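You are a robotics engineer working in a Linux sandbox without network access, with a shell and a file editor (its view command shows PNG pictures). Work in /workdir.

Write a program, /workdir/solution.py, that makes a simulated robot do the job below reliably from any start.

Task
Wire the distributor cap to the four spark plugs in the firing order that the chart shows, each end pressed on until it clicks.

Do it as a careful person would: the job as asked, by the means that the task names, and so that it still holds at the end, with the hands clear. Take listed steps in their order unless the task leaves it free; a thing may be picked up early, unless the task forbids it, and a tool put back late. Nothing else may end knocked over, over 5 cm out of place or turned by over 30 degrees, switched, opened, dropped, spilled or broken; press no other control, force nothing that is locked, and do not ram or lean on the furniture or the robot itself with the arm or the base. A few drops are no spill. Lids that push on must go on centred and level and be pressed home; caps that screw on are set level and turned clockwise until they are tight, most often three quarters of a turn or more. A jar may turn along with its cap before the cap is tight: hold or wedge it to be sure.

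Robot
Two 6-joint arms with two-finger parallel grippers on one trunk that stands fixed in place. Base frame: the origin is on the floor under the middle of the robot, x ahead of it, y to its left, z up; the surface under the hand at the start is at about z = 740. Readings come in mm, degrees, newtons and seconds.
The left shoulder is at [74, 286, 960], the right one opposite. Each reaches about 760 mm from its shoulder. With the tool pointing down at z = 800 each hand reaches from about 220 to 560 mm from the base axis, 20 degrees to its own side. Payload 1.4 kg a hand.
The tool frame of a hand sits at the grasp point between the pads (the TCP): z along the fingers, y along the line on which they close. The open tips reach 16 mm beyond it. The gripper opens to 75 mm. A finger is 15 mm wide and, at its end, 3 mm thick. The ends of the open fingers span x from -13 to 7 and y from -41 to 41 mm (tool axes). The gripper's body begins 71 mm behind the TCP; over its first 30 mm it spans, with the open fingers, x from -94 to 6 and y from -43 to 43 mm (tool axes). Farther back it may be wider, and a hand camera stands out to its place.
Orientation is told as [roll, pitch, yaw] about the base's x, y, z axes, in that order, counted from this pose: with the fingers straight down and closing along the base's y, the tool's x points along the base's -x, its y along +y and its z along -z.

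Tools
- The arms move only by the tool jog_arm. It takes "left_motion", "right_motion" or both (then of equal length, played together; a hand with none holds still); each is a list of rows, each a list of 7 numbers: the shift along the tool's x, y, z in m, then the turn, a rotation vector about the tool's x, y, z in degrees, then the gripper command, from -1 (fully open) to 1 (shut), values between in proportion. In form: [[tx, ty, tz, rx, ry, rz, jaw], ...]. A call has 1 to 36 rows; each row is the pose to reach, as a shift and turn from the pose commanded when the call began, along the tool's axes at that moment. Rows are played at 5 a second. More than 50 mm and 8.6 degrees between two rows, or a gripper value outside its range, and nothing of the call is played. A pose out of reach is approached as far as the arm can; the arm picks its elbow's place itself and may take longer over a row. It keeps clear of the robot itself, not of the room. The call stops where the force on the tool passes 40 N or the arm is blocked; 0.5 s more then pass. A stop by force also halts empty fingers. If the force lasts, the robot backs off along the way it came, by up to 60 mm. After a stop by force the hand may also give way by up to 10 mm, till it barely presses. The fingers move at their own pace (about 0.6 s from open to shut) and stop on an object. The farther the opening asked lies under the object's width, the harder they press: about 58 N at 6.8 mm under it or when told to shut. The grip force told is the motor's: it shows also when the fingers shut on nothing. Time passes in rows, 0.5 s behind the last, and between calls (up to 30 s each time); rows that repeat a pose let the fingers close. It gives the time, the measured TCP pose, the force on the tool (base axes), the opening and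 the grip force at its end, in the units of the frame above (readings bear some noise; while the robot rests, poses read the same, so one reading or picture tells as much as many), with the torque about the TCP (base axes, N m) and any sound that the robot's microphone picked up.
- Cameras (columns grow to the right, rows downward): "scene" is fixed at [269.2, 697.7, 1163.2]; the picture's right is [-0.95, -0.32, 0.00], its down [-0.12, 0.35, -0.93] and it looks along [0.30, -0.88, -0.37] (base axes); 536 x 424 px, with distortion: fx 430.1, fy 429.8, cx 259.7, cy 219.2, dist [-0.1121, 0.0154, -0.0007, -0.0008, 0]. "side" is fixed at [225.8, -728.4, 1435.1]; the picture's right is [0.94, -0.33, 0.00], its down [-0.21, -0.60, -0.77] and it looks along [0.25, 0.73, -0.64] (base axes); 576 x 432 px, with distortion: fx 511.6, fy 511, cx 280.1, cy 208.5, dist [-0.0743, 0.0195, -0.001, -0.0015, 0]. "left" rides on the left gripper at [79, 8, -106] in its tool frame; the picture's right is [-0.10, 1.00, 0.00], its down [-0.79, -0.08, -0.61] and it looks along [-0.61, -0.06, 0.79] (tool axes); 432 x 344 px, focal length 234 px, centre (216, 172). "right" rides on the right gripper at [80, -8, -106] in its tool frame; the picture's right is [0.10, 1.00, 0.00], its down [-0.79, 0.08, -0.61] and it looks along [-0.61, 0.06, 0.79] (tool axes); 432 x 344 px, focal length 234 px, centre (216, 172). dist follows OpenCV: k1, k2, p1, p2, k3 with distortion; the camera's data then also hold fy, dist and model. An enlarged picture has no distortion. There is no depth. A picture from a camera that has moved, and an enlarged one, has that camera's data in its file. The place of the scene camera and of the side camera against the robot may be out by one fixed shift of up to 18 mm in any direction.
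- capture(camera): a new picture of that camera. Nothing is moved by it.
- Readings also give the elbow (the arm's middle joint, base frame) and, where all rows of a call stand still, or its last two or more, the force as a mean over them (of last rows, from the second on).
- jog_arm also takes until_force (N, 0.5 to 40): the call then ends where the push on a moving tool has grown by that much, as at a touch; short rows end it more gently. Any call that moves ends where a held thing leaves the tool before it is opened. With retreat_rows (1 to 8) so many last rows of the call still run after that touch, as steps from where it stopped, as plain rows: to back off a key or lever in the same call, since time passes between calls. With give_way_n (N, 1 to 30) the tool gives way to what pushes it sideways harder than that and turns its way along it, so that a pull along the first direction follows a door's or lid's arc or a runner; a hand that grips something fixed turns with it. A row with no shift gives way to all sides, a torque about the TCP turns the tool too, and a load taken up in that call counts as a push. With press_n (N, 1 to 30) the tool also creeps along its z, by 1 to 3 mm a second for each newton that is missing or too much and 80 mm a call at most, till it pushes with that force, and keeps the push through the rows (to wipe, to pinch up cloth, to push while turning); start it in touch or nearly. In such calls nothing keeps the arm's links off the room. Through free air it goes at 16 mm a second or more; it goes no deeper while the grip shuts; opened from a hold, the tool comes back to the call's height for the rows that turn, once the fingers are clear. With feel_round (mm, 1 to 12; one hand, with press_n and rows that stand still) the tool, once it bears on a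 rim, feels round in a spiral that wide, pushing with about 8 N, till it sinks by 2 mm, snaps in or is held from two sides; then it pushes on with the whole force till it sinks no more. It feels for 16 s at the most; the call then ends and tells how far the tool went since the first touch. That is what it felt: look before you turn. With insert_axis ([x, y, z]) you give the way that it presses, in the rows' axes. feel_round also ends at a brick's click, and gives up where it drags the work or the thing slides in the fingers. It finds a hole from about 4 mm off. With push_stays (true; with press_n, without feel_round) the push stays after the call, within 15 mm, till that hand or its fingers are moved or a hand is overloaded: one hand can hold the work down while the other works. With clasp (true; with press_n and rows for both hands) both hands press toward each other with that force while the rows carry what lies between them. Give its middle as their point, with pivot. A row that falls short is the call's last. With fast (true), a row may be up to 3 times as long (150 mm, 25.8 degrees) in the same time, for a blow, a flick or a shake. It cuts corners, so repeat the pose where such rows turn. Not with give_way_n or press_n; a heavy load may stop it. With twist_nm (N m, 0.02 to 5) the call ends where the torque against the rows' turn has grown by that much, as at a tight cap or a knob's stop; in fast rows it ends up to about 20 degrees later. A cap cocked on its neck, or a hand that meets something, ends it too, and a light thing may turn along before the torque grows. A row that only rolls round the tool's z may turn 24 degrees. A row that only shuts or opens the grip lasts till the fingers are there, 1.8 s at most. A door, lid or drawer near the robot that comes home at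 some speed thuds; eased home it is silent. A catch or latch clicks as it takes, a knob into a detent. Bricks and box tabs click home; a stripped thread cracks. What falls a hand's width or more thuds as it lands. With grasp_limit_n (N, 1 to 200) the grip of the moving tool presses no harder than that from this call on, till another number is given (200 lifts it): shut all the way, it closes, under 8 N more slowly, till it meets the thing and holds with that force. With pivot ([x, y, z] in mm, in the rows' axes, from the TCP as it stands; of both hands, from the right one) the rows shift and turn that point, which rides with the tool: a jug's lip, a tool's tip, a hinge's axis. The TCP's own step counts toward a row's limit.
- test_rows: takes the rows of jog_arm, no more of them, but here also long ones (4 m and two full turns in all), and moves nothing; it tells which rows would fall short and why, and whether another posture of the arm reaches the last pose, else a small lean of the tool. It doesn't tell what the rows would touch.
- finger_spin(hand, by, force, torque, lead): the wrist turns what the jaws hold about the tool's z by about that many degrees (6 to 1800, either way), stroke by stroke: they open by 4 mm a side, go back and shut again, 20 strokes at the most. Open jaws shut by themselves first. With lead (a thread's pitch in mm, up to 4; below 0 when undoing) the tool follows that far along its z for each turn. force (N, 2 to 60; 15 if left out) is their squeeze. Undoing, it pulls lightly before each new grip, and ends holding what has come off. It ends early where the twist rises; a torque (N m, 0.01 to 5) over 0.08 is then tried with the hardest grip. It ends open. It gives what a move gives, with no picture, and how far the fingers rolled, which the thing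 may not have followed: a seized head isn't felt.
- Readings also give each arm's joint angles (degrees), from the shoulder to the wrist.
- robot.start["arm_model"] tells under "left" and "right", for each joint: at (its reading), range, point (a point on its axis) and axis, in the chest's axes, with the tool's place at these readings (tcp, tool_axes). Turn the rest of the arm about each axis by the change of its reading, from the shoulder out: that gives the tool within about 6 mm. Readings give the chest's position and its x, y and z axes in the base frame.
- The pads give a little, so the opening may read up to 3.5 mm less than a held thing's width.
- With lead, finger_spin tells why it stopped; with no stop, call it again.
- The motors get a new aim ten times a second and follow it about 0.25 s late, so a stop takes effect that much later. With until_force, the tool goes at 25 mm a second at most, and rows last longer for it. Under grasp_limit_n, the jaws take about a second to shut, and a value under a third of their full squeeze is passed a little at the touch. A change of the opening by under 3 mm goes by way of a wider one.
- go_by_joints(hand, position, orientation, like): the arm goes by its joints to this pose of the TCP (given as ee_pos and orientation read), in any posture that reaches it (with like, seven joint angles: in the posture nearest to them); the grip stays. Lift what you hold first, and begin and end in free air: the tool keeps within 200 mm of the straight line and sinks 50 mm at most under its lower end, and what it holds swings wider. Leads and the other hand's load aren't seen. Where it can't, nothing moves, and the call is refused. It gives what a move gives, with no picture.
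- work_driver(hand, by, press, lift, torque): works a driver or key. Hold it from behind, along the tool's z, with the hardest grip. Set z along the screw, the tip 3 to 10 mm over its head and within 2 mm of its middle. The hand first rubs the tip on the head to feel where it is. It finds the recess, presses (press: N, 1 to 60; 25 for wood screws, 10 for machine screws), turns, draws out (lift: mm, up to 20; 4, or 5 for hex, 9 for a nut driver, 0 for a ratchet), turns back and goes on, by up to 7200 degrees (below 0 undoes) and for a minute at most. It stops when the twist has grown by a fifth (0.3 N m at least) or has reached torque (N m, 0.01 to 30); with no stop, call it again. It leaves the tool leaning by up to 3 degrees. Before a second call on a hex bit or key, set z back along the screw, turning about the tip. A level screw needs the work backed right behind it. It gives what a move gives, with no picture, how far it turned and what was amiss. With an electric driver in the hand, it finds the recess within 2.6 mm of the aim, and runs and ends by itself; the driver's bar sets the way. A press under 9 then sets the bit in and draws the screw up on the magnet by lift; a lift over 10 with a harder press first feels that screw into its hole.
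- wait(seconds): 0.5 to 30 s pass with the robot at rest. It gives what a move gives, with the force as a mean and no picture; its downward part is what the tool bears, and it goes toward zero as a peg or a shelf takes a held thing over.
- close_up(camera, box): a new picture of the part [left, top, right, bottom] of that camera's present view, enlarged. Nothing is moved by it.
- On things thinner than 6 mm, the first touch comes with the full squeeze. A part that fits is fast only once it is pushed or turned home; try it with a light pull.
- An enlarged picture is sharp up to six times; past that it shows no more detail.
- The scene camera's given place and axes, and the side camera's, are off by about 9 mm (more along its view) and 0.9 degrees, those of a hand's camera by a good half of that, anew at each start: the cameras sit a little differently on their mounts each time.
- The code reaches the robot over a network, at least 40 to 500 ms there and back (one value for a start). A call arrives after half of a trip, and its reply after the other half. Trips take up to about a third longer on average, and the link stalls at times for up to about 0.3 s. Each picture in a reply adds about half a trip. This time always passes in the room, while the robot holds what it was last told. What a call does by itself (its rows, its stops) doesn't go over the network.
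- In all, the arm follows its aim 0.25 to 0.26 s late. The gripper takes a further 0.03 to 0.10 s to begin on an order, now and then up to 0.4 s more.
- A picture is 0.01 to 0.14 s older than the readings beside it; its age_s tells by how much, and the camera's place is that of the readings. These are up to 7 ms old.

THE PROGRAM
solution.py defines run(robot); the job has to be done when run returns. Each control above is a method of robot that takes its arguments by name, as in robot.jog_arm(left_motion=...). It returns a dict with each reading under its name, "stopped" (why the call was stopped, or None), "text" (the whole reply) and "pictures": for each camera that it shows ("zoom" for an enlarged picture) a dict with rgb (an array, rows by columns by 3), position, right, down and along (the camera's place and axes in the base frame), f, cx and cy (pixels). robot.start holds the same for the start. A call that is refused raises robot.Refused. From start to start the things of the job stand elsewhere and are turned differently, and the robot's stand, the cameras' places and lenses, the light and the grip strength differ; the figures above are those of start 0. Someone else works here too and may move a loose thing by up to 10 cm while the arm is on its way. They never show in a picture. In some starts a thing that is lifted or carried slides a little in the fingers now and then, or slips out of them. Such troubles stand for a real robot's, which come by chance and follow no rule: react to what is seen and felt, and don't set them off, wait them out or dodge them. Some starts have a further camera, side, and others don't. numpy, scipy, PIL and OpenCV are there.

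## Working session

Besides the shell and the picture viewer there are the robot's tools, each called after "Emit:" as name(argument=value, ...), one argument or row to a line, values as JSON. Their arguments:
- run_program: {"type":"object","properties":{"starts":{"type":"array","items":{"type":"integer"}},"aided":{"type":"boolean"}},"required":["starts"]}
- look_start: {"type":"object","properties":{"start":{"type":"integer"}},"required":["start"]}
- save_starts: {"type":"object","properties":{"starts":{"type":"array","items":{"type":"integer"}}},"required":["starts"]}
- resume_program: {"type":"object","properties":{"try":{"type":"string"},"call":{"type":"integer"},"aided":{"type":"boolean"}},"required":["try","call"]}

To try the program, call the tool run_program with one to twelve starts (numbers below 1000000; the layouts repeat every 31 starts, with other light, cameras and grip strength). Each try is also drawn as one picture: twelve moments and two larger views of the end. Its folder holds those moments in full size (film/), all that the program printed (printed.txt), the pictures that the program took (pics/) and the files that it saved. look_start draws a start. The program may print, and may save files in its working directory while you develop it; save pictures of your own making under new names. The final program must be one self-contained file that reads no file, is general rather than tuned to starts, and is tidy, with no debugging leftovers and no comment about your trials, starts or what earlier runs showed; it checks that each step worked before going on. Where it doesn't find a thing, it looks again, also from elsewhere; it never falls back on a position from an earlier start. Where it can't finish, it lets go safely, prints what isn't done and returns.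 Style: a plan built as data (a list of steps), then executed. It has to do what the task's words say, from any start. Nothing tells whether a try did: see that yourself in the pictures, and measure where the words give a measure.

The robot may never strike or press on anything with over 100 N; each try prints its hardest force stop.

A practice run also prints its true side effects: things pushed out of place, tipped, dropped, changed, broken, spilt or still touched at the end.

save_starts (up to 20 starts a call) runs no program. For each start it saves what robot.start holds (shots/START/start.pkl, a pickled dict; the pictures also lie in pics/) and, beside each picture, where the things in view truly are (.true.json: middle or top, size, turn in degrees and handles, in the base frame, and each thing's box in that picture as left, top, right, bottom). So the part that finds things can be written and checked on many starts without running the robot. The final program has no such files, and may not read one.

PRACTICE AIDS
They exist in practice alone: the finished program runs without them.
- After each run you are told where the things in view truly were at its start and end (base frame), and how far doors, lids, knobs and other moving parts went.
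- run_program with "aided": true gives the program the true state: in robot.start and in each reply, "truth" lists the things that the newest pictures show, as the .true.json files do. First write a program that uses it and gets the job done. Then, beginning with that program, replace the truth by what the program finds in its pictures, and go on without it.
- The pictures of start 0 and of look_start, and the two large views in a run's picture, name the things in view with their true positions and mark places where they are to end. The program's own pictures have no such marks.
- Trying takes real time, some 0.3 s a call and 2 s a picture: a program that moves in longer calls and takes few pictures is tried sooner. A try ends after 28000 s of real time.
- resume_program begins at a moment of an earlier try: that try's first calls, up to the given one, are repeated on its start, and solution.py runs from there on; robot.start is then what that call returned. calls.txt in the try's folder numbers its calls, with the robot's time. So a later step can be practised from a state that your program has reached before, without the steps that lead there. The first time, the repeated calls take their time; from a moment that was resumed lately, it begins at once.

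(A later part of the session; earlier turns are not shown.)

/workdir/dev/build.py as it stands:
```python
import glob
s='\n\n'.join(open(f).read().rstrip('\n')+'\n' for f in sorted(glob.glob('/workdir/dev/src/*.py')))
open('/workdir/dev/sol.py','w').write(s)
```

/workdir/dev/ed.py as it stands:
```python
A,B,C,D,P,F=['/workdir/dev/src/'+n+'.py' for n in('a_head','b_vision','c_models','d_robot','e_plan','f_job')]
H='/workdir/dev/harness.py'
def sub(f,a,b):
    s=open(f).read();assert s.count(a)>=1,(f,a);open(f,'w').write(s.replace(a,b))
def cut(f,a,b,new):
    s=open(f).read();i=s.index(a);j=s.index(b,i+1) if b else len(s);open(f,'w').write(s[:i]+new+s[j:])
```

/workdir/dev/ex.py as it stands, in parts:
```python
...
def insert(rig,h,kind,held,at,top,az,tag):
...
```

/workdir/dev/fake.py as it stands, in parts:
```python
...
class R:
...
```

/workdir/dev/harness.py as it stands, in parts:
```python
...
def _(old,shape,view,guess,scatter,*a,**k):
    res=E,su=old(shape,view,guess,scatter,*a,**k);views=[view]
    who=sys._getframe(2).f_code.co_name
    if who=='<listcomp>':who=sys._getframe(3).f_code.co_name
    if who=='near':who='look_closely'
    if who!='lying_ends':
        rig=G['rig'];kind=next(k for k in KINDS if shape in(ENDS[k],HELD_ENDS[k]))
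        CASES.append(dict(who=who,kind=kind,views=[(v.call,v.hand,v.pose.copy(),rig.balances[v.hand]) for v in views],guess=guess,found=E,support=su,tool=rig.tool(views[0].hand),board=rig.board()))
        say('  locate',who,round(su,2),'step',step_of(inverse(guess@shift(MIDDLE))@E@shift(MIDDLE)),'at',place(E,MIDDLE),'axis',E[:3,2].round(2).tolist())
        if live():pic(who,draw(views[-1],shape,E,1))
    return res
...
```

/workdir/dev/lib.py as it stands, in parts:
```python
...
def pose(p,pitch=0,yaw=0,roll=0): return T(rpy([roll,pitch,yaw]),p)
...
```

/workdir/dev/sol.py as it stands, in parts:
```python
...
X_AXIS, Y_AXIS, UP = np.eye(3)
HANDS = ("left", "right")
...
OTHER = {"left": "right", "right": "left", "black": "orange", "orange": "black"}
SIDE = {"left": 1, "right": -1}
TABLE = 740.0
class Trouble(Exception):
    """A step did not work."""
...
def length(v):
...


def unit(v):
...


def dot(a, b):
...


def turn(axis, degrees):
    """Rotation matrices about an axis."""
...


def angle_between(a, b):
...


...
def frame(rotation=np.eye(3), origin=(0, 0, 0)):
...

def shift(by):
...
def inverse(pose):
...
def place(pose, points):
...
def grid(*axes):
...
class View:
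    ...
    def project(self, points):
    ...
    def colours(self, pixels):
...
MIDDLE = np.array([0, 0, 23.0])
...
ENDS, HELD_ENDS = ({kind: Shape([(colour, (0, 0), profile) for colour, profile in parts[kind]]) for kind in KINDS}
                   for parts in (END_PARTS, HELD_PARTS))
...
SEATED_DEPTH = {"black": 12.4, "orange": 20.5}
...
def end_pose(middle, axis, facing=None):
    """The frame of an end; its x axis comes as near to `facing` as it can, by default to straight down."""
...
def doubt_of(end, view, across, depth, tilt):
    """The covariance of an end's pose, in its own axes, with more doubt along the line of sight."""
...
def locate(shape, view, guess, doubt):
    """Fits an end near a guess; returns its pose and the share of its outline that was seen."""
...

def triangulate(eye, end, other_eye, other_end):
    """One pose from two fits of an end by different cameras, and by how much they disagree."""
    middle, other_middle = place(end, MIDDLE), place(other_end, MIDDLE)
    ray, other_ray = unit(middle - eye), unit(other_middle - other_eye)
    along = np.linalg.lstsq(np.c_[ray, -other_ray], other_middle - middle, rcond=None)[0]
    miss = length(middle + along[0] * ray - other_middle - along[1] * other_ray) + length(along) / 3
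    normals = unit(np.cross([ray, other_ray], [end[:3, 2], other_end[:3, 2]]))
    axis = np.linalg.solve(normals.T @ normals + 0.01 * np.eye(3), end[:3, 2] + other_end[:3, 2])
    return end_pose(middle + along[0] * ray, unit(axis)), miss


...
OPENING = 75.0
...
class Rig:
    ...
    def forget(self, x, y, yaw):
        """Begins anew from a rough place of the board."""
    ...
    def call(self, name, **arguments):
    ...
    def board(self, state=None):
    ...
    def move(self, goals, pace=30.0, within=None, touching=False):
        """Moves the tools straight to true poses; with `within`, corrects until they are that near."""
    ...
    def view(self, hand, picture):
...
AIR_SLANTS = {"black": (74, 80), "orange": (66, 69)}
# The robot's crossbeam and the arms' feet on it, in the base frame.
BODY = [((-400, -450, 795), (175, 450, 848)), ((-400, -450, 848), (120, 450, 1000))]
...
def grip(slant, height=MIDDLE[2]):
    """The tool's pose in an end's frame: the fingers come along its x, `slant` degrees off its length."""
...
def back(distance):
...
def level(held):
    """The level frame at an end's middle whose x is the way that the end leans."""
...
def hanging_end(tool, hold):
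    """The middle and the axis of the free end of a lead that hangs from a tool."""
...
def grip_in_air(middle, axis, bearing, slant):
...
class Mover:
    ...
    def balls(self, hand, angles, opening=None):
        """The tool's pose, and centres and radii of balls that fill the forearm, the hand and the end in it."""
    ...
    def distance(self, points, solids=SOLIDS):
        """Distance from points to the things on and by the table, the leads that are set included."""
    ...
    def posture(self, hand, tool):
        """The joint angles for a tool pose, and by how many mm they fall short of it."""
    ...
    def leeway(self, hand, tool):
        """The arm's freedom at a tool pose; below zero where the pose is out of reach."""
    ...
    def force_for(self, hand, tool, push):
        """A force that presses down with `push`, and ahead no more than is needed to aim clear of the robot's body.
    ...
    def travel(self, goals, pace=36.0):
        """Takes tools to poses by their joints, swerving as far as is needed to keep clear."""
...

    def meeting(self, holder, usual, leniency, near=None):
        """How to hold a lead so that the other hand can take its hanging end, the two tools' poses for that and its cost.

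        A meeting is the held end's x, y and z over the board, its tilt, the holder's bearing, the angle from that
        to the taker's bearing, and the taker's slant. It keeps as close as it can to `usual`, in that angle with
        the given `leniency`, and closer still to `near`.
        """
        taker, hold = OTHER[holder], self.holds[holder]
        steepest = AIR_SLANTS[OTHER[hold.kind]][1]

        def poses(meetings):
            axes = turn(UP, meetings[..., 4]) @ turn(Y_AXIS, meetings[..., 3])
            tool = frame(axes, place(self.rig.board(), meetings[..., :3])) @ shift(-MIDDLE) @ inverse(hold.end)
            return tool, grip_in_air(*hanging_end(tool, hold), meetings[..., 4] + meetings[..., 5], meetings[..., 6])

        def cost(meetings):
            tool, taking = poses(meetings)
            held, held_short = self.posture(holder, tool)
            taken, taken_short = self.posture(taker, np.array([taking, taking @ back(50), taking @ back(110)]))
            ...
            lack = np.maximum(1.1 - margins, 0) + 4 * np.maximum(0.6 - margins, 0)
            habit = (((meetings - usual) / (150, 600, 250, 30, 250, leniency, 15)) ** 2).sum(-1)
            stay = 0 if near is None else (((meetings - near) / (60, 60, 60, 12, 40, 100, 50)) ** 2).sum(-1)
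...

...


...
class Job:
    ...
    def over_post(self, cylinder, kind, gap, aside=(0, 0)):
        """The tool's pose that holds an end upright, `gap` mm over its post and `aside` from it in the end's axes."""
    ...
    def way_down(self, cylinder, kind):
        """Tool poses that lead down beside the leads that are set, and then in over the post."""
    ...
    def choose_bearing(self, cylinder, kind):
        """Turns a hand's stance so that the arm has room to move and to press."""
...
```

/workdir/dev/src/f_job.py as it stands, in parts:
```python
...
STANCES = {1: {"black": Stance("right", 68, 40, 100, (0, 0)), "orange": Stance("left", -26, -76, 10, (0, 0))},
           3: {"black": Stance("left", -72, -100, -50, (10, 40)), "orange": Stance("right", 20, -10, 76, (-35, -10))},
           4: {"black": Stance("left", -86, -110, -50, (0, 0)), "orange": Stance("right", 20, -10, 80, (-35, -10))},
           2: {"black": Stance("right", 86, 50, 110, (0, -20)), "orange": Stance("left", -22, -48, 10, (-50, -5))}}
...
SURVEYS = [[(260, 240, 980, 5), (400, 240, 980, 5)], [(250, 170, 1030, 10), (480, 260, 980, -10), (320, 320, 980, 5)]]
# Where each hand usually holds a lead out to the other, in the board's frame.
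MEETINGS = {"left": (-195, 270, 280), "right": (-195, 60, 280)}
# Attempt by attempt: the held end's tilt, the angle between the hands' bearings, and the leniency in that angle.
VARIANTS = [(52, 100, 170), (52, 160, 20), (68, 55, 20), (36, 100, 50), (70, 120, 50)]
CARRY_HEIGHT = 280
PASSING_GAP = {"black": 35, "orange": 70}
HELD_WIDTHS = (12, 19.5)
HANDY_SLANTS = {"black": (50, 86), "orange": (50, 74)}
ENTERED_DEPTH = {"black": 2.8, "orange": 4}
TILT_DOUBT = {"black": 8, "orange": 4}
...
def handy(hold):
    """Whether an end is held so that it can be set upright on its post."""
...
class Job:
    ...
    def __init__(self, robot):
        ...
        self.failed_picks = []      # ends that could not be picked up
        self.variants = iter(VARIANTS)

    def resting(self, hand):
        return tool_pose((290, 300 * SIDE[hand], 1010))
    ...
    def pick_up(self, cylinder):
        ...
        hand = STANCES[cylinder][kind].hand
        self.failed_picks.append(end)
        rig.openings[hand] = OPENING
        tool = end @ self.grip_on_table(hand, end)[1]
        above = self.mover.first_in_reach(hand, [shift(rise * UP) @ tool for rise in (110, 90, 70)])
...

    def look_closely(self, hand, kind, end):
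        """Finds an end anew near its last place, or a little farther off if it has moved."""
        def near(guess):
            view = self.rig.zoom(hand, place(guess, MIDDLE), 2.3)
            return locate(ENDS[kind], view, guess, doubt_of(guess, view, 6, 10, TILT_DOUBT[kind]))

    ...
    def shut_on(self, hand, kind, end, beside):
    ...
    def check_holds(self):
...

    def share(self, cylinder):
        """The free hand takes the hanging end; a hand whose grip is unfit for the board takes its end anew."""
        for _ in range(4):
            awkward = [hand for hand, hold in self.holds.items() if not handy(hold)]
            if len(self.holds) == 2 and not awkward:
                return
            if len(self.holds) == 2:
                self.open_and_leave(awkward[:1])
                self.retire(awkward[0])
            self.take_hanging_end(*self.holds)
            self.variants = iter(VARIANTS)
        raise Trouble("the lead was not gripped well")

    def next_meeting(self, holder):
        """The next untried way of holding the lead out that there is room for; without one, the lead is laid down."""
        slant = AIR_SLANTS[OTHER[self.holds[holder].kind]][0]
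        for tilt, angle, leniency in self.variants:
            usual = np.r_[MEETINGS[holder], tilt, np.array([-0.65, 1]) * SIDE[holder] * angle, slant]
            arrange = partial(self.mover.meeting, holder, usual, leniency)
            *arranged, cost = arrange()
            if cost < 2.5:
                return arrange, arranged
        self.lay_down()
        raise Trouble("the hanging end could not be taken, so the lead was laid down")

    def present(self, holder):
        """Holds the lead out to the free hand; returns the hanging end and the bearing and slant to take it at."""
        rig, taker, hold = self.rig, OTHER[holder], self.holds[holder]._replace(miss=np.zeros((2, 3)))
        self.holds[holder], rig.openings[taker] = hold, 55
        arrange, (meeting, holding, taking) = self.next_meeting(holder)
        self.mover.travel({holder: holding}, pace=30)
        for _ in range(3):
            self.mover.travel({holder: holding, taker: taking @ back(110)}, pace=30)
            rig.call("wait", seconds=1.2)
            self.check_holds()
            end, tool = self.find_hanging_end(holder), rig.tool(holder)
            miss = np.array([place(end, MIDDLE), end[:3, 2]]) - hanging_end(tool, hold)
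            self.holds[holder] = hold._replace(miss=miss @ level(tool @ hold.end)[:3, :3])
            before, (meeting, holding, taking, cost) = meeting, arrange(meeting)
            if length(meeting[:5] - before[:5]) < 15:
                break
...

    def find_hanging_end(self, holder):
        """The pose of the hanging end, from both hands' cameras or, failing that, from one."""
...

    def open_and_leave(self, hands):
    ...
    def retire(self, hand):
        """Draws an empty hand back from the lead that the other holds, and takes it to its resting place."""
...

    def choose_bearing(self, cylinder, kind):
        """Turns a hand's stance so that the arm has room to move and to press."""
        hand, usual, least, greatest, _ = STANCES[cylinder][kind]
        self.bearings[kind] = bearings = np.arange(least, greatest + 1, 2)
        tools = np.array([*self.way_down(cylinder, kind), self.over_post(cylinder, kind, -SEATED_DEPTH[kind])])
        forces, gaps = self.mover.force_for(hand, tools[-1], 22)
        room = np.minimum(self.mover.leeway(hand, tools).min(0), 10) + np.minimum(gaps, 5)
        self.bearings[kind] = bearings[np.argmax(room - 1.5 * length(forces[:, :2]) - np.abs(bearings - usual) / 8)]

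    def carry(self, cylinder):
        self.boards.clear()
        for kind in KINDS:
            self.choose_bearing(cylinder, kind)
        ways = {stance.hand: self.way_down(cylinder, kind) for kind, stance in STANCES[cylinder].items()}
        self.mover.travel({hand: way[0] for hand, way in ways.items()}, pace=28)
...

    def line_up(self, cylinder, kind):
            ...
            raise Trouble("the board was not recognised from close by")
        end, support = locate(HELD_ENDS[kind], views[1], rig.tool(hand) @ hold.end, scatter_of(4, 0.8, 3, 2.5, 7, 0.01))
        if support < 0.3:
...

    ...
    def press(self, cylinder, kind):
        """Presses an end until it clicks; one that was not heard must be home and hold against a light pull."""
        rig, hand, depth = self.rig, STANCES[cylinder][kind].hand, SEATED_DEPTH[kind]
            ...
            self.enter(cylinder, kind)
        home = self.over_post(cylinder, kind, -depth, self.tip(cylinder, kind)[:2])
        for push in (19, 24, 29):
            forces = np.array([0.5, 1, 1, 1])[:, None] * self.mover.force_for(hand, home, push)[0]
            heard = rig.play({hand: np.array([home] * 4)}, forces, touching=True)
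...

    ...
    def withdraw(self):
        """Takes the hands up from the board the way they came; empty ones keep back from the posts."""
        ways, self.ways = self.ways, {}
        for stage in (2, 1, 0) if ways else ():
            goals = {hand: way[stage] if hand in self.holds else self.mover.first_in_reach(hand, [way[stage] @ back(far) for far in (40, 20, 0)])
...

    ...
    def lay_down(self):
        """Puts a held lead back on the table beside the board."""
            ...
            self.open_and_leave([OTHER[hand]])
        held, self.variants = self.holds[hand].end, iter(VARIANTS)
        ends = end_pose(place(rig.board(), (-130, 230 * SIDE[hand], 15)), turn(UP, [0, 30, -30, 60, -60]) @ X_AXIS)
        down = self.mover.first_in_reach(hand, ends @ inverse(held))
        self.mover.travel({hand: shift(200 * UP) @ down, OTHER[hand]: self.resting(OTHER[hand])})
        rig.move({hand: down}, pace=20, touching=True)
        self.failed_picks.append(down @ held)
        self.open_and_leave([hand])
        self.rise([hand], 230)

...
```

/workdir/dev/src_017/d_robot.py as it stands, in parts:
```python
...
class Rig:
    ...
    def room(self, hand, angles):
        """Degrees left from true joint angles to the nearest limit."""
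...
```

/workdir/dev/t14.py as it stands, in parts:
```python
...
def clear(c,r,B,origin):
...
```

```bash
cd /workdir; export OMP_NUM_THREADS=1; cat > /tmp/t.py <<'EOF'
import sys;sys.path.insert(0,'/workdir/dev')
from fake import *
for bx,by in ((445,-65),(500,-165),(500,-65),(555,-65),(555,-165)):
  job=Job(R());rig=job.rig;rig.forget(bx,by,0);print(bx,by)
  for cyl in FIRING_ORDER:
    for kind,sl in (('orange',(55,62,70,74,78,82)),('black',(55,62,75,86,92))):
        h=STANCES[cyl][kind].hand;o=[]
        for s in sl:
            job.holds.clear();job.holds[h]=Hold(kind,inverse(grip(s,22)),UP);job.choose_bearing(cyl,kind)
            T=np.array([*job.way_down(cyl,kind),job.over_post(cyl,kind,-SEATED_DEPTH[kind])]);f,g=job.mover.force_for(h,T[-1],22)
            _,c,r=job.mover.balls(h,job.mover.posture(h,T[-1])[0]);tg=(c[:,2]-r).min()-TABLE
            o.append(f"{s}:b{job.bearings[kind]} l{job.mover.leeway(h,T).min():.0f} g{g:.0f} f{length(f[:2]):.0f}"+(f" t{tg:.0f}" if tg<15 else ''))
        print('  ',cyl,kind[0],' | '.join(o))
EOF
python3 /tmp/t.py; cat > /tmp/t2.py <<'EOF'
import sys;sys.path.insert(0,'/workdir/dev')
from fake import *
job=Job(R());rig=job.rig;rig.forget(554,-61,0);job.wired+=[1,3,4]
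end=end_pose(place(rig.board(),(-115,210,9)),turn(UP,-8)@X_AXIS)
for s in (55,62,70,78,90):
    T=shift(np.array([0,30,60])[:,None,None]*UP)@end@grip(s);a=job.mover.posture('left',T)[0];_,c,r=job.mover.balls('left',a,45)
    print(s,job.mover.leeway('left',T),a[0],(job.mover.distance(c,SOLIDS[2:])-r).min())
print(rig.chains['left'].limits.T)
EOF
python3 /tmp/t2.py
```

```text
445 -65
   1 o 55:b-72 l29 g66 f0 | 62:b-68 l22 g50 f0 | 70:b-68 l17 g40 f0 | 74:b-74 l11 g48 f0 | 78:b-76 l1 g49 f0 t8 | 82:b-76 l-10 g47 f0 t0
   1 b 55:b68 l49 g165 f0 | 62:b68 l43 g156 f0 | 75:b68 l34 g145 f0 | 86:b70 l10 g140 f0 | 92:b78 l-8 g162 f0
   3 o 55:b72 l20 g72 f0 | 62:b72 l16 g67 f0 | 70:b72 l11 g58 f0 | 74:b76 l10 g62 f0 | 78:b76 l4 g57 f0 t8 | 82:b76 l-11 g53 f0 t0
   3 b 55:b-72 l55 g172 f0 | 62:b-72 l51 g162 f0 | 75:b-72 l41 g151 f0 | 86:b-72 l15 g139 f0 | 92:b-94 l7 g204 f0
   4 o 55:b72 l19 g78 f0 | 62:b70 l13 g69 f0 | 70:b72 l11 g65 f0 | 74:b74 l11 g64 f0 | 78:b76 l10 g64 f0 t8 | 82:b78 l9 g65 f0 t0
   4 b 55:b-86 l28 g247 f0 | 62:b-86 l40 g242 f0 | 75:b-86 l31 g231 f0 | 86:b-86 l27 g223 f0 | 92:b-86 l12 g223 f0
   2 o 55:b-48 l35 g12 f10 | 62:b-46 l18 g15 f8 | 70:b-48 l5 g0 f12 | 74:b-48 l-1 g-9 f12 | 78:b-48 l-5 g-17 f12 t8 | 82:b-48 l-11 g-20 f12 t0
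   2 b 55:b86 l23 g256 f0 | 62:b86 l29 g250 f0 | 75:b86 l16 g241 f0 | 86:b82 l11 g216 f0 | 92:b82 l-0 g216 f0
500 -165
   1 o 55:b-26 l57 g39 f0 | 62:b-26 l53 g39 f0 | 70:b-36 l32 g28 f0 | 74:b-40 l22 g27 f0 | 78:b-44 l13 g28 f0 t8 | 82:b-76 l10 g96 f0 t0
   1 b 55:b68 l36 g231 f0 | 62:b68 l32 g222 f0 | 75:b68 l21 g204 f0 | 86:b68 l14 g188 f0 | 92:b68 l-6 g188 f0
   3 o 55:b52 l20 g74 f0 | 62:b50 l14 g61 f0 | 70:b50 l10 g61 f0 | 74:b56 l11 g66 f0 | 78:b60 l11 g70 f0 t8 | 82:b66 l12 g81 f0 t0
   3 b 55:b-72 l21 g227 f0 | 62:b-72 l37 g217 f0 | 75:b-72 l52 g201 f0 | 86:b-72 l31 g192 f0 | 92:b-72 l19 g190 f0
   4 o 55:b50 l21 g74 f0 | 62:b48 l16 g62 f0 | 70:b46 l10 g57 f0 | 74:b48 l10 g52 f0 | 78:b52 l12 g54 f0 t8 | 82:b56 l10 g58 f0 t0
   4 b 55:b-50 l-1 g215 f0 | 62:b-68 l10 g249 f0 | 75:b-86 l20 g282 f0 | 86:b-86 l34 g276 f0 | 92:b-86 l31 g275 f0
   2 o 55:b-22 l45 g46 f0 | 62:b-22 l32 g37 f0 | 70:b-34 l30 g29 f0 | 74:b-38 l30 g28 f0 | 78:b-42 l21 g29 f0 t8 | 82:b-44 l13 g28 f0 t0
   2 b 55:b76 l13 g294 f0 | 62:b78 l14 g292 f0 | 75:b80 l13 g284 f0 | 86:b70 l10 g235 f0 | 92:b68 l3 g229 f0
500 -65
   1 o 55:b-48 l34 g58 f0 | 62:b-28 l30 g29 f0 | 70:b-38 l18 g30 f0 | 74:b-58 l11 g58 f0 | 78:b-74 l11 g94 f0 t8 | 82:b-76 l2 g98 f0 t0
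   1 b 55:b68 l48 g219 f0 | 62:b68 l43 g209 f0 | 75:b68 l34 g195 f0 | 86:b68 l17 g183 f0 | 92:b76 l1 g206 f0
   3 o 55:b52 l25 g66 f0 | 62:b50 l19 g55 f0 | 70:b44 l10 g43 f0 | 74:b62 l11 g72 f0 | 78:b72 l12 g94 f0 t8 | 82:b76 l5 g102 f0 t0
   3 b 55:b-72 l42 g225 f0 | 62:b-72 l48 g214 f0 | 75:b-72 l41 g200 f0 | 86:b-72 l23 g190 f0 | 92:b-76 l10 g201 f0
   4 o 55:b54 l22 g75 f0 | 62:b52 l16 g63 f0 | 70:b52 l10 g61 f0 | 74:b60 l11 g72 f0 | 78:b66 l11 g82 f0 t8 | 82:b74 l13 g100 f0 t0
   4 b 55:b-76 l13 g282 f0 | 62:b-86 l13 g295 f0 | 75:b-86 l29 g281 f0 | 86:b-86 l24 g274 f0 | 92:b-86 l21 g274 f0
   2 o 55:b-40 l44 g48 f0 | 62:b-22 l32 g34 f0 | 70:b-38 l24 g30 f0 | 74:b-42 l15 g28 f0 | 78:b-44 l5 g26 f0 t8 | 82:b-46 l-4 g26 f0 t0
   2 b 55:b84 l15 g303 f0 | 62:b86 l19 g302 f0 | 75:b86 l16 g290 f0 | 86:b82 l11 g265 f0 | 92:b82 l9 g266 f0
555 -65
   1 o 55:b-26 l46 g75 f0 | 62:b-26 l40 g72 f0 | 70:b-26 l26 g64 f0 | 74:b-26 l17 g56 f0 | 78:b-20 l10 g45 f0 t8 | 82:b-4 l11 g36 f0 t0
   1 b 55:b68 l38 g271 f0 | 62:b68 l41 g260 f0 | 75:b68 l33 g243 f0 | 86:b68 l26 g232 f0 | 92:b74 l10 g249 f0
   3 o 55:b20 l34 g64 f0 | 62:b20 l27 g60 f0 | 70:b20 l18 g59 f0 | 74:b16 l10 g48 f0 | 78:b0 l10 g39 f0 t8 | 82:b-10 l9 g38 f0 t0
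   3 b 55:b-72 l17 g278 f0 | 62:b-72 l33 g267 f0 | 75:b-72 l39 g250 f0 | 86:b-72 l31 g241 f0 | 92:b-72 l18 g239 f0
   4 o 55:b20 l28 g62 f0 | 62:b20 l22 g56 f0 | 70:b20 l13 g60 f0 | 74:b2 l10 g46 f0 | 78:b-10 l10 g43 f0 t8 | 82:b68 l12 g132 f0 t0
   4 b 55:b-50 l7 g260 f0 | 62:b-68 l10 g297 f0 | 75:b-84 l15 g327 f0 | 86:b-86 l22 g326 f0 | 92:b-86 l21 g326 f0
   2 o 55:b-22 l57 g77 f0 | 62:b-22 l50 g77 f0 | 70:b-22 l35 g62 f0 | 74:b-22 l26 g55 f0 | 78:b-22 l17 g49 f0 t8 | 82:b-18 l11 g42 f0 t0
   2 b 55:b68 l14 g315 f0 | 62:b76 l12 g329 f0 | 75:b84 l16 g334 f0 | 86:b82 l10 g316 f0 | 92:b80 l11 g310 f0
555 -165
   1 o 55:b-26 l51 g86 f0 | 62:b-26 l56 g85 f0 | 70:b-26 l39 g67 f0 | 74:b-26 l31 g61 f0 | 78:b-26 l23 g55 f0 t8 | 82:b-26 l15 g51 f0 t0
   1 b 55:b68 l31 g283 f0 | 62:b68 l33 g273 f0 | 75:b68 l21 g251 f0 | 86:b68 l15 g237 f0 | 92:b68 l4 g237 f0
   3 o 55:b26 l24 g67 f0 | 62:b20 l18 g53 f0 | 70:b20 l10 g59 f0 | 74:b42 l10 g82 f0 | 78:b54 l12 g102 f0 t8 | 82:b62 l12 g118 f0 t0
   3 b 55:b-50 l5 g224 f0 | 62:b-70 l12 g263 f0 | 75:b-72 l39 g252 f0 | 86:b-72 l39 g243 f0 | 92:b-72 l27 g240 f0
   4 o 55:b26 l23 g68 f0 | 62:b22 l17 g55 f0 | 70:b22 l10 g60 f0 | 74:b38 l12 g77 f0 | 78:b46 l10 g86 f0 t8 | 82:b54 l10 g100 f0 t0
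   4 b 55:b-50 l-38 g268 f0 | 62:b-50 l-11 g257 f0 | 75:b-70 l11 g291 f0 | 86:b-84 l12 g322 f0 | 92:b-86 l17 g327 f0
   2 o 55:b-22 l39 g91 f0 | 62:b-22 l50 g85 f0 | 70:b-22 l48 g69 f0 | 74:b-22 l42 g62 f0 | 78:b-22 l33 g56 f0 t8 | 82:b-22 l25 g52 f0 t0
   2 b 55:b66 l13 g318 f0 | 62:b72 l10 g326 f0 | 75:b78 l11 g325 f0 | 86:b70 l11 g284 f0 | 92:b70 l10 g285 f0
55 [[-43.7]
 [-42.4]
 [-42.7]] [[ 18.4  94.   13.8 106.8  84.1   8.6]] 56.22876933811254
62 [[-20.7]
 [-20.5]
 [-21.9]] [[ 18.7  92.   13.8 101.8  85.1   9.5]] 53.53747246382966
70 [[ 1.9]
 [-2.1]
 [-7.6]] [[19.1 80.5 33.2 86.  86.3 10.5]] 50.94460398422102
78 [[20.5]
 [16.4]
 [11.6]] [[19.6 66.8 57.5 67.4 87.7 11.3]] 55.88518498910736
90 [[42. ]
 [37.4]
 [32.4]] [[20.4 53.7 80.2 46.1 90.1 12.4]] 59.38404807943709
[[-148.   -88.    28.8  -88.     2.  -118. ]
 [ 173.   118.   175.    88.   178.   118. ]]
```

```bash
cd /workdir; export OMP_NUM_THREADS=1; cp -r dev/src dev/src_022; cat > /tmp/e3.py <<'EOF'
import sys;sys.path.insert(0,'/workdir/dev')
from ed import *
sub(C,'def triangulate(','''def measure(shapes, kind, view, guess, doubt):
    """Locates an end from close by.

    An orange end has the same outline whether it leans to the camera or away from it; its dark mouth tells which.
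    """
    end, support = locate(shapes[kind], view, guess, doubt)
    tip, axis, sight = end[:3, 3], end[:3, 2], unit(view.pose[:3, 3] - end[:3, 3])
    probes = tip + grid((-3, 0, 3), (0, 4.5)) @ np.array([unit(np.cross(axis, sight)), axis])
    mouth, flank = view.colours(view.project(probes))[:, 0].reshape(3, 2).mean(0)
    if kind == "orange" and dot(sight, axis) > 0 and mouth < 0.85 * flank:
        axis = axis - 2 * sight * dot(sight, axis)
        return locate(shapes[kind], view, end_pose(tip + MIDDLE[2] * axis, axis, end[:3, 0]), doubt / 4)
    return end, support


def triangulate(''')
sub(F,'return locate(ENDS[kind], view, guess, doubt_of(guess, view, 6, 10, TILT_DOUBT[kind]))','return measure(ENDS, kind, view, guess, doubt_of(guess, view, 6, 10, TILT_DOUBT[kind]))')
sub(F,'locate(HELD_ENDS[kind], views[1],','measure(HELD_ENDS, kind, views[1],')
sub(H,"    if who=='near':who='look_closely'","    if who=='measure':who=sys._getframe(3).f_code.co_name\n    if who=='near':who='look_closely'")
# meetings
cut(P,'    def meeting(self','        def cost(meetings)','''    def meeting(self, holder, variant, near=None):
        """How to hold a lead so that the other hand can take its hanging end, the two tools' poses for that and its cost.

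        A meeting is the held end's x, y and z over the board, its tilt, the holder's bearing, the angle from that
        to the taker's bearing, and the taker's slant. It keeps close to the variant, and closer still to `near`.
        """
        taker, hold = OTHER[holder], self.holds[holder]
        slant, steepest = np.add(AIR_SLANTS[OTHER[hold.kind]], variant.extra_slant)
        usual = np.r_[MEETINGS[holder], variant.tilt, np.array([-0.65, 1]) * SIDE[holder] * variant.angle, slant]

        def poses(meetings):
            axes = turn(UP, meetings[..., 4]) @ turn(Y_AXIS, meetings[..., 3]) @ turn(UP, variant.roll)
            tool = frame(axes, place(self.rig.board(), meetings[..., :3])) @ shift(-MIDDLE) @ inverse(hold.end)
            return tool, grip_in_air(*hanging_end(tool, hold), meetings[..., 4] + meetings[..., 5], meetings[..., 6])

''')
sub(P,'30, 250, leniency, 15)','30, 250, variant.leniency, 15)')
cut(F,'# Where each hand usually holds a lead out','CARRY_HEIGHT','')
sub(P,'# The robot\'s crossbeam','''# Where each hand usually holds a lead out to the other, in the board's frame.
MEETINGS = {"left": (-195, 270, 280), "right": (-195, 60, 280)}
# Ways to hold it out, as a bent lead may be in the taker's way: the held end's tilt and its roll about its length,
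# the angle between the hands' bearings, the leniency in that angle, and by how much the taker's slant is raised.
Variant = namedtuple("Variant", "tilt roll angle leniency extra_slant")
VARIANTS = [Variant(52, 0, 100, 170, 0), Variant(52, 0, 160, 20, 4), Variant(52, 45, 100, 50, 4), Variant(52, -45, 100, 50, 4),
            Variant(68, 0, 55, 20, 4), Variant(70, 45, 140, 50, 4), Variant(70, -45, 140, 50, 4)]
# The robot's crossbeam''')
sub(F,'"orange": (50, 74)}','"orange": (50, 79)}')
sub(F,'        self.variants = iter(VARIANTS)\n\n    def resting','        self.variants = {}          # the ways of holding the lead out that have not failed yet, for each hand\n\n    def resting')
sub(F,'''        self.failed_picks.append(end)
        rig.openings[hand] = OPENING''','''        self.failed_picks.append(end)
        self.variants = {holder: list(VARIANTS) for holder in HANDS}
        rig.openings[hand] = OPENING''')
cut(F,'    def share(self','    def find_hanging_end','''    def share(self, cylinder):
        """The free hand takes the hanging end; a hand whose grip is unfit for the board takes its end anew."""
        for _ in range(4):
            awkward = [hand for hand, hold in self.holds.items() if not (handy(hold) and self.choose_bearing(cylinder, hold.kind))]
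            if len(self.holds) == 2 and not awkward:
                return
            if len(self.holds) == 2:
                self.open_and_leave(awkward[:1])
                self.retire(awkward[0])
            holder, = self.holds
            variant = self.next_variant(holder)
            self.take_hanging_end(holder, *self.present(holder, variant))
            self.variants[holder].insert(0, variant)
        raise Trouble("the lead was not gripped well")

    def next_variant(self, holder):
        """The next way of holding the lead out that there is room for; without one, the lead is laid down."""
        self.holds[holder], self.rig.openings[OTHER[holder]] = self.holds[holder]._replace(miss=np.zeros((2, 3))), 55
        while self.variants[holder]:
            variant = self.variants[holder].pop(0)
            if self.mover.meeting(holder, variant)[-1] < 2.5:
                return variant
        self.lay_down()
        raise Trouble("the hanging end could not be taken, so the lead was laid down")

    def present(self, holder, variant):
        """Holds the lead out to the free hand; returns the hanging end and the bearing and slant to take it at."""
        rig, taker, hold = self.rig, OTHER[holder], self.holds[holder]
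        meeting, holding, taking, cost = self.mover.meeting(holder, variant)
        self.mover.travel({holder: holding}, pace=30)
        for _ in range(3):
            self.mover.travel({holder: holding, taker: taking @ back(110)}, pace=30)
            rig.call("wait", seconds=1.2)
            self.check_holds()
            end, tool = self.find_hanging_end(holder), rig.tool(holder)
            miss = np.array([place(end, MIDDLE), end[:3, 2]]) - hanging_end(tool, hold)
            self.holds[holder] = hold._replace(miss=miss @ level(tool @ hold.end)[:3, :3])
            before, (meeting, holding, taking, cost) = meeting, self.mover.meeting(holder, variant, meeting)
            if cost > 5:
                raise Trouble("there is no room to take the hanging end")
            if length(meeting[:5] - before[:5]) < 15:
                break
        return end, meeting[4] + meeting[5], meeting[6]

    def take_hanging_end(self, holder, end, bearing, slant):
        """Comes up to the hanging end in stages; the longer it dodges, the less exactly it has to sit."""
        rig, taker, kind = self.rig, OTHER[holder], OTHER[self.holds[holder].kind]
        rig.openings[taker] = 46
        for distance, slack in ((80, 0), (40, 0), (0, 0), (0, 0.5), (0, 1)):
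            rig.move({taker: grip_in_air(place(end, MIDDLE), end[:3, 2], bearing, slant) @ back(distance)}, pace=18)
            end = self.look_closely(taker, kind, end)
            held = inverse(rig.tool(taker)) @ end
            errors = np.r_[place(held, MIDDLE), angle_between(held[:3, 2], -UP) - slant]
            if (np.abs(errors) < np.array([6, 11, 5, 4]) + slack * np.array([2, 3, 6, 6])).all():
                break
        else:
            raise Trouble(f"the hanging {kind} end did not come between the fingers")
        across = np.cross(end[:3, 2], (rig.tool(holder) - end)[:3, 3])
        self.shut_on(taker, kind, end, unit(np.cross(across, end[:3, 2])))

''')
cut(F,'    def choose_bearing','        ways = {stance.hand','''    def choose_bearing(self, cylinder, kind):
        """Turns a hand's stance so that the arm has room to move and to press; tells whether there is such room."""
        hand, usual, least, greatest, _ = STANCES[cylinder][kind]
        self.bearings[kind] = bearings = np.arange(least, greatest + 1, 2)
        tools = np.array([*self.way_down(cylinder, kind), self.over_post(cylinder, kind, -SEATED_DEPTH[kind])])
        leeways, (forces, gaps) = self.mover.leeway(hand, tools).min(0), self.mover.force_for(hand, tools[-1], 22)
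        best = np.argmax(np.minimum(leeways, 10) + np.minimum(gaps, 5) - 1.5 * length(forces[:, :2]) - np.abs(bearings - usual) / 8)
        self.bearings[kind] = bearings[best]
        return leeways[best] > -5 and gaps[best] > -12

    def carry(self, cylinder):
''')
sub(F,'''        ways, self.ways = self.ways, {}
''','''        ways, self.ways, self.boards = self.ways, {}, {}
''')
cut(F,'        home = self.over_post(cylinder, kind, -depth','            forces = np.array([0.5','''        held, aside = self.holds[hand].end, self.tip(cylinder, kind)[:2]
        for push, lean in ((19, 0), (24, -7), (24, 7), (29, 0)):
            home = self.over_post(cylinder, kind, -depth, aside) @ held @ frame(turn(Y_AXIS, lean)) @ inverse(held)
''')
sub(F,'"""Presses an end until it clicks; one that was not heard must be home and hold against a light pull."""',
 '''"""Presses an end until it clicks, rocking it if need be; one that was not heard must be home and bear a light pull."""''')
cut(F,'        held, self.variants = self.holds[hand].end','        down = self.mover','''        held, at = self.holds[hand].end, np.array([310, rig.board()[1, 3] + 230 * SIDE[hand], TABLE + 24])
        ends = end_pose(at, turn(UP, [0, 30, -30, 60, -60]) @ X_AXIS)
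''')
sub(F,'''        self.failed_picks.append(down @ held)
''','''        if self.holds[hand].kind == "black":
            self.failed_picks.append(down @ held)
''')
EOF
python3 /tmp/e3.py; python3 dev/build.py; grep -n "def lay_down" -A18 dev/src/f_job.py; grep -n "def grip_on_table" -A11 dev/src/f_job.py
```

```text
455:    def lay_down(self):
456-        """Puts a held lead back on the table beside the board."""
457-        rig, hand = self.rig, next(iter(self.holds))
458-        if OTHER[hand] in self.holds:
459-            self.open_and_leave([OTHER[hand]])
460-        held, at = self.holds[hand].end, np.array([310, rig.board()[1, 3] + 230 * SIDE[hand], TABLE + 24])
461-        ends = end_pose(at, turn(UP, [0, 30, -30, 60, -60]) @ X_AXIS)
462-        down = self.mover.first_in_reach(hand, ends @ inverse(held))
463-        self.mover.travel({hand: shift(200 * UP) @ down, OTHER[hand]: self.resting(OTHER[hand])})
464-        rig.move({hand: down}, pace=20, touching=True)
465-        if self.holds[hand].kind == "black":
466-            self.failed_picks.append(down @ held)
467-        self.open_and_leave([hand])
468-        self.rise([hand], 230)
469-
470-    def give_up(self):
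471-        """Lays a held lead down, lets go and takes the hands away, as far as each of these can be done."""
472-        with suppress(Trouble):
473-            self.recover()
107:    def grip_on_table(self, hand, end):
108-        """The best way for a hand to grip a lying end, as its cost and the tool's pose in the end's frame."""
109-        slants = np.array([62, 70, 78, 90, 105, 118])
110-        grips = np.array([grip(slant) @ frame(turn(UP, spin)) for spin in (0, 180) for slant in slants])
111-        tools = shift(np.array([0, 30, 60])[:, None, None] * UP) @ end @ grips
112-        _, centres, radii = self.mover.balls(hand, self.mover.posture(hand, tools)[0], 45)
113-        gaps = (self.mover.distance(centres, SOLIDS[2:]) - radii).min((0, -1))
114-        lack = 6 * np.maximum(3 - self.mover.leeway(hand, tools).min(0), 0) + np.maximum(8 - gaps, 0)
115-        costs = np.r_[0, 0.8, 2.5, 5, 6.5, 8, slants / 10 + 4] + lack
116-        return costs.min(), grips[costs.argmin()]
117-
118-    def effort(self, cylinder, kind, end, support):
```

```bash
cd /workdir && ls dev dev/src runs | head -120 && wc -l dev/src/*.py dev/sol.py && cat solution.py && cat dev/fake.py
```

```text
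dev:
__pycache__
arch.py
ba0.py
bias.py
bm.py
boards.pkl
body.pkl
build.py
cal.pkl
core.py
dbg.py
dm.py
ed.py
ex.py
exp010.py
exp013.py
exp014.py
fake.py
harness.py
lib.py
mont.py
n.sh
par.json
pr.py
raw.py
refine.py
show.py
snap.py
sol.py
sol_old.py
solution_debug.py
src
src_017
src_020
src_021
src_022
src_old
st.py
surv.pkl
t1.py
t10.py
t11.py
t12.py
t13.py
t14.py
t15.py
t16.py
t17.py
t18.py
t19.py
t2.py
t20.py
t21.py
t22.py
t23.py
t24.py
t25.py
t26.py
t27.py
t28.py
t29.py
t3.py
t30.py
t4.py
t5.py
t6.py
t7.py
t8.py
t9.py
tr.py

dev/src:
a_head.py
b_vision.py
c_models.py
d_robot.py
e_plan.py
f_job.py

runs:
003_start0
004_start0
005_start0
006_start0
007_start20
007_start21
007_start4
007_start9
008_start0
009_start0
010_start0
011_start0
011_start35
012_start0
013_start0
014_start0
015_start12
015_start14
015_start15
015_start16
015_start19
015_start20
015_start24
015_start25
015_start26
015_start27
015_start7
015_start8
016_start0
016_start21
017_start0
017_start1
017_start12
017_start14
017_start19
017_start2
017_start21
017_start24
017_start3
   111 dev/src/a_head.py
   248 dev/src/b_vision.py
   210 dev/src/c_models.py
   249 dev/src/d_robot.py
   213 dev/src/e_plan.py
   522 dev/src/f_job.py
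  1563 dev/sol.py
  3116 total
import sys; sys.path.insert(0,'/workdir/dev')
import harness
def run(robot): harness.main(robot,snap=('let_go',))
# dry run on a fake robot that moves exactly and shows the start pictures
import sys;sys.path.insert(0,'/workdir/dev')
from dbg import *
d=pickle.load(open('/workdir/shots/0/start.pkl','rb'))
V=False
class R:
    Refused=KeyError;start=d
    def __init__(s):s.r=dict(d)
    def wait(s,**k):return s.r
    def jog_arm(s,**k):
        r=dict(s.r)
        for h in HANDS:
            if h+'_motion' in k:
                rows=np.array(k[h+'_motion']);assert len(rows)<=36
                P=[np.eye(4)]+[nudge(x[:6]*([1000]*3+[1]*3)) for x in rows]
                st=np.array([step_of(inverse(a)@b) for a,b in zip(P,P[1:])]);assert length(st[:,:3]).max()<50 and length(st[:,3:]).max()<8.6,st
                ro,pi,ya=r[h+'_orientation'];T=tool_pose(r[h+'_ee_pos'],pi,ya,ro)@P[-1]
                r[h+'_ee_pos']=T[:3,3].tolist();r[h+'_orientation']=Rotation.from_matrix(T[:3,:3]@np.diag([-1.,1,-1])).as_euler('xyz',degrees=True).tolist()
                r[h+'_width']=max(16,(1-rows[-1,6])*37.5)
        if V:print('   rows',len(rows),[(np.round(r[h+'_ee_pos']).tolist(),np.round(r[h+'_orientation']).tolist()) for h in HANDS])
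        r['stopped']=None;r['text']='';r['heard']='snap';s.r=r;return r
om=sol.minimise
def mm(cost,mean,*a,**k):
    t=time.time();r=om(cost,mean,*a,**k)
    if len(r)==7 or V:print('  min',r.round(),round(cost(r[None])[0],2),round(time.time()-t,1))
    return r
sol.minimise=mm
Job.look_closely=lambda s,h,k,e:e
Job.find_hanging_end=lambda s,h:end_pose(*hanging_end(s.rig.tool(h),s.holds[h]))
if __name__=='__main__':
 for wired,cyl,h,kind in (([],1,'left','orange'),([],1,'right','black'),([1],3,'right','orange'),([1,3],4,'left','black'),([1,3,4],2,'right','black'),([1,3,4],2,'left','orange')):
  for bx,by in ((554,-61),(440,-60),(495,-180)):
    print(wired,h,kind,bx,by)
    job=Job(R());rig=job.rig;rig.forget(bx,by,0);job.rest();job.wired+=wired
    end=end_pose(np.array([max(bx-250,250),by+SIDE[h]*220,749.]),turn(UP,10)@X_AXIS);c,g=job.grip_on_table(h,end);print('  grip',c)
    job.mover.travel({h:shift(110*UP)@end@g});rig.move({h:end@g});job.shut_on(h,kind,end,np.cross(end[:3,2],UP)*(1 if kind=="black" else -1));job.lift(h)
    if '-v' in sys.argv:
        for v in VARIANTS[1:]:job.variants=iter([v,VARIANTS[0]]);job.present(h);job.retire(OTHER[h])
        job.variants=iter(VARIANTS)
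    job.share(cyl);job.carry(cyl);print('  ',job.bearings,{x:job.mover.leeway(x,np.array(w)) for x,w in job.ways.items()},[job.mover.force_for(STANCES[cyl][k].hand,job.over_post(cyl,k,-SEATED_DEPTH[k]),19) for k in KINDS])
    if by!=-180:
        for k in KINDS:rig.move({STANCES[cyl][k].hand:job.over_post(cyl,k,-6)});job.press(cyl,k)
        job.let_go(cyl)
    else: job.give_up()
```

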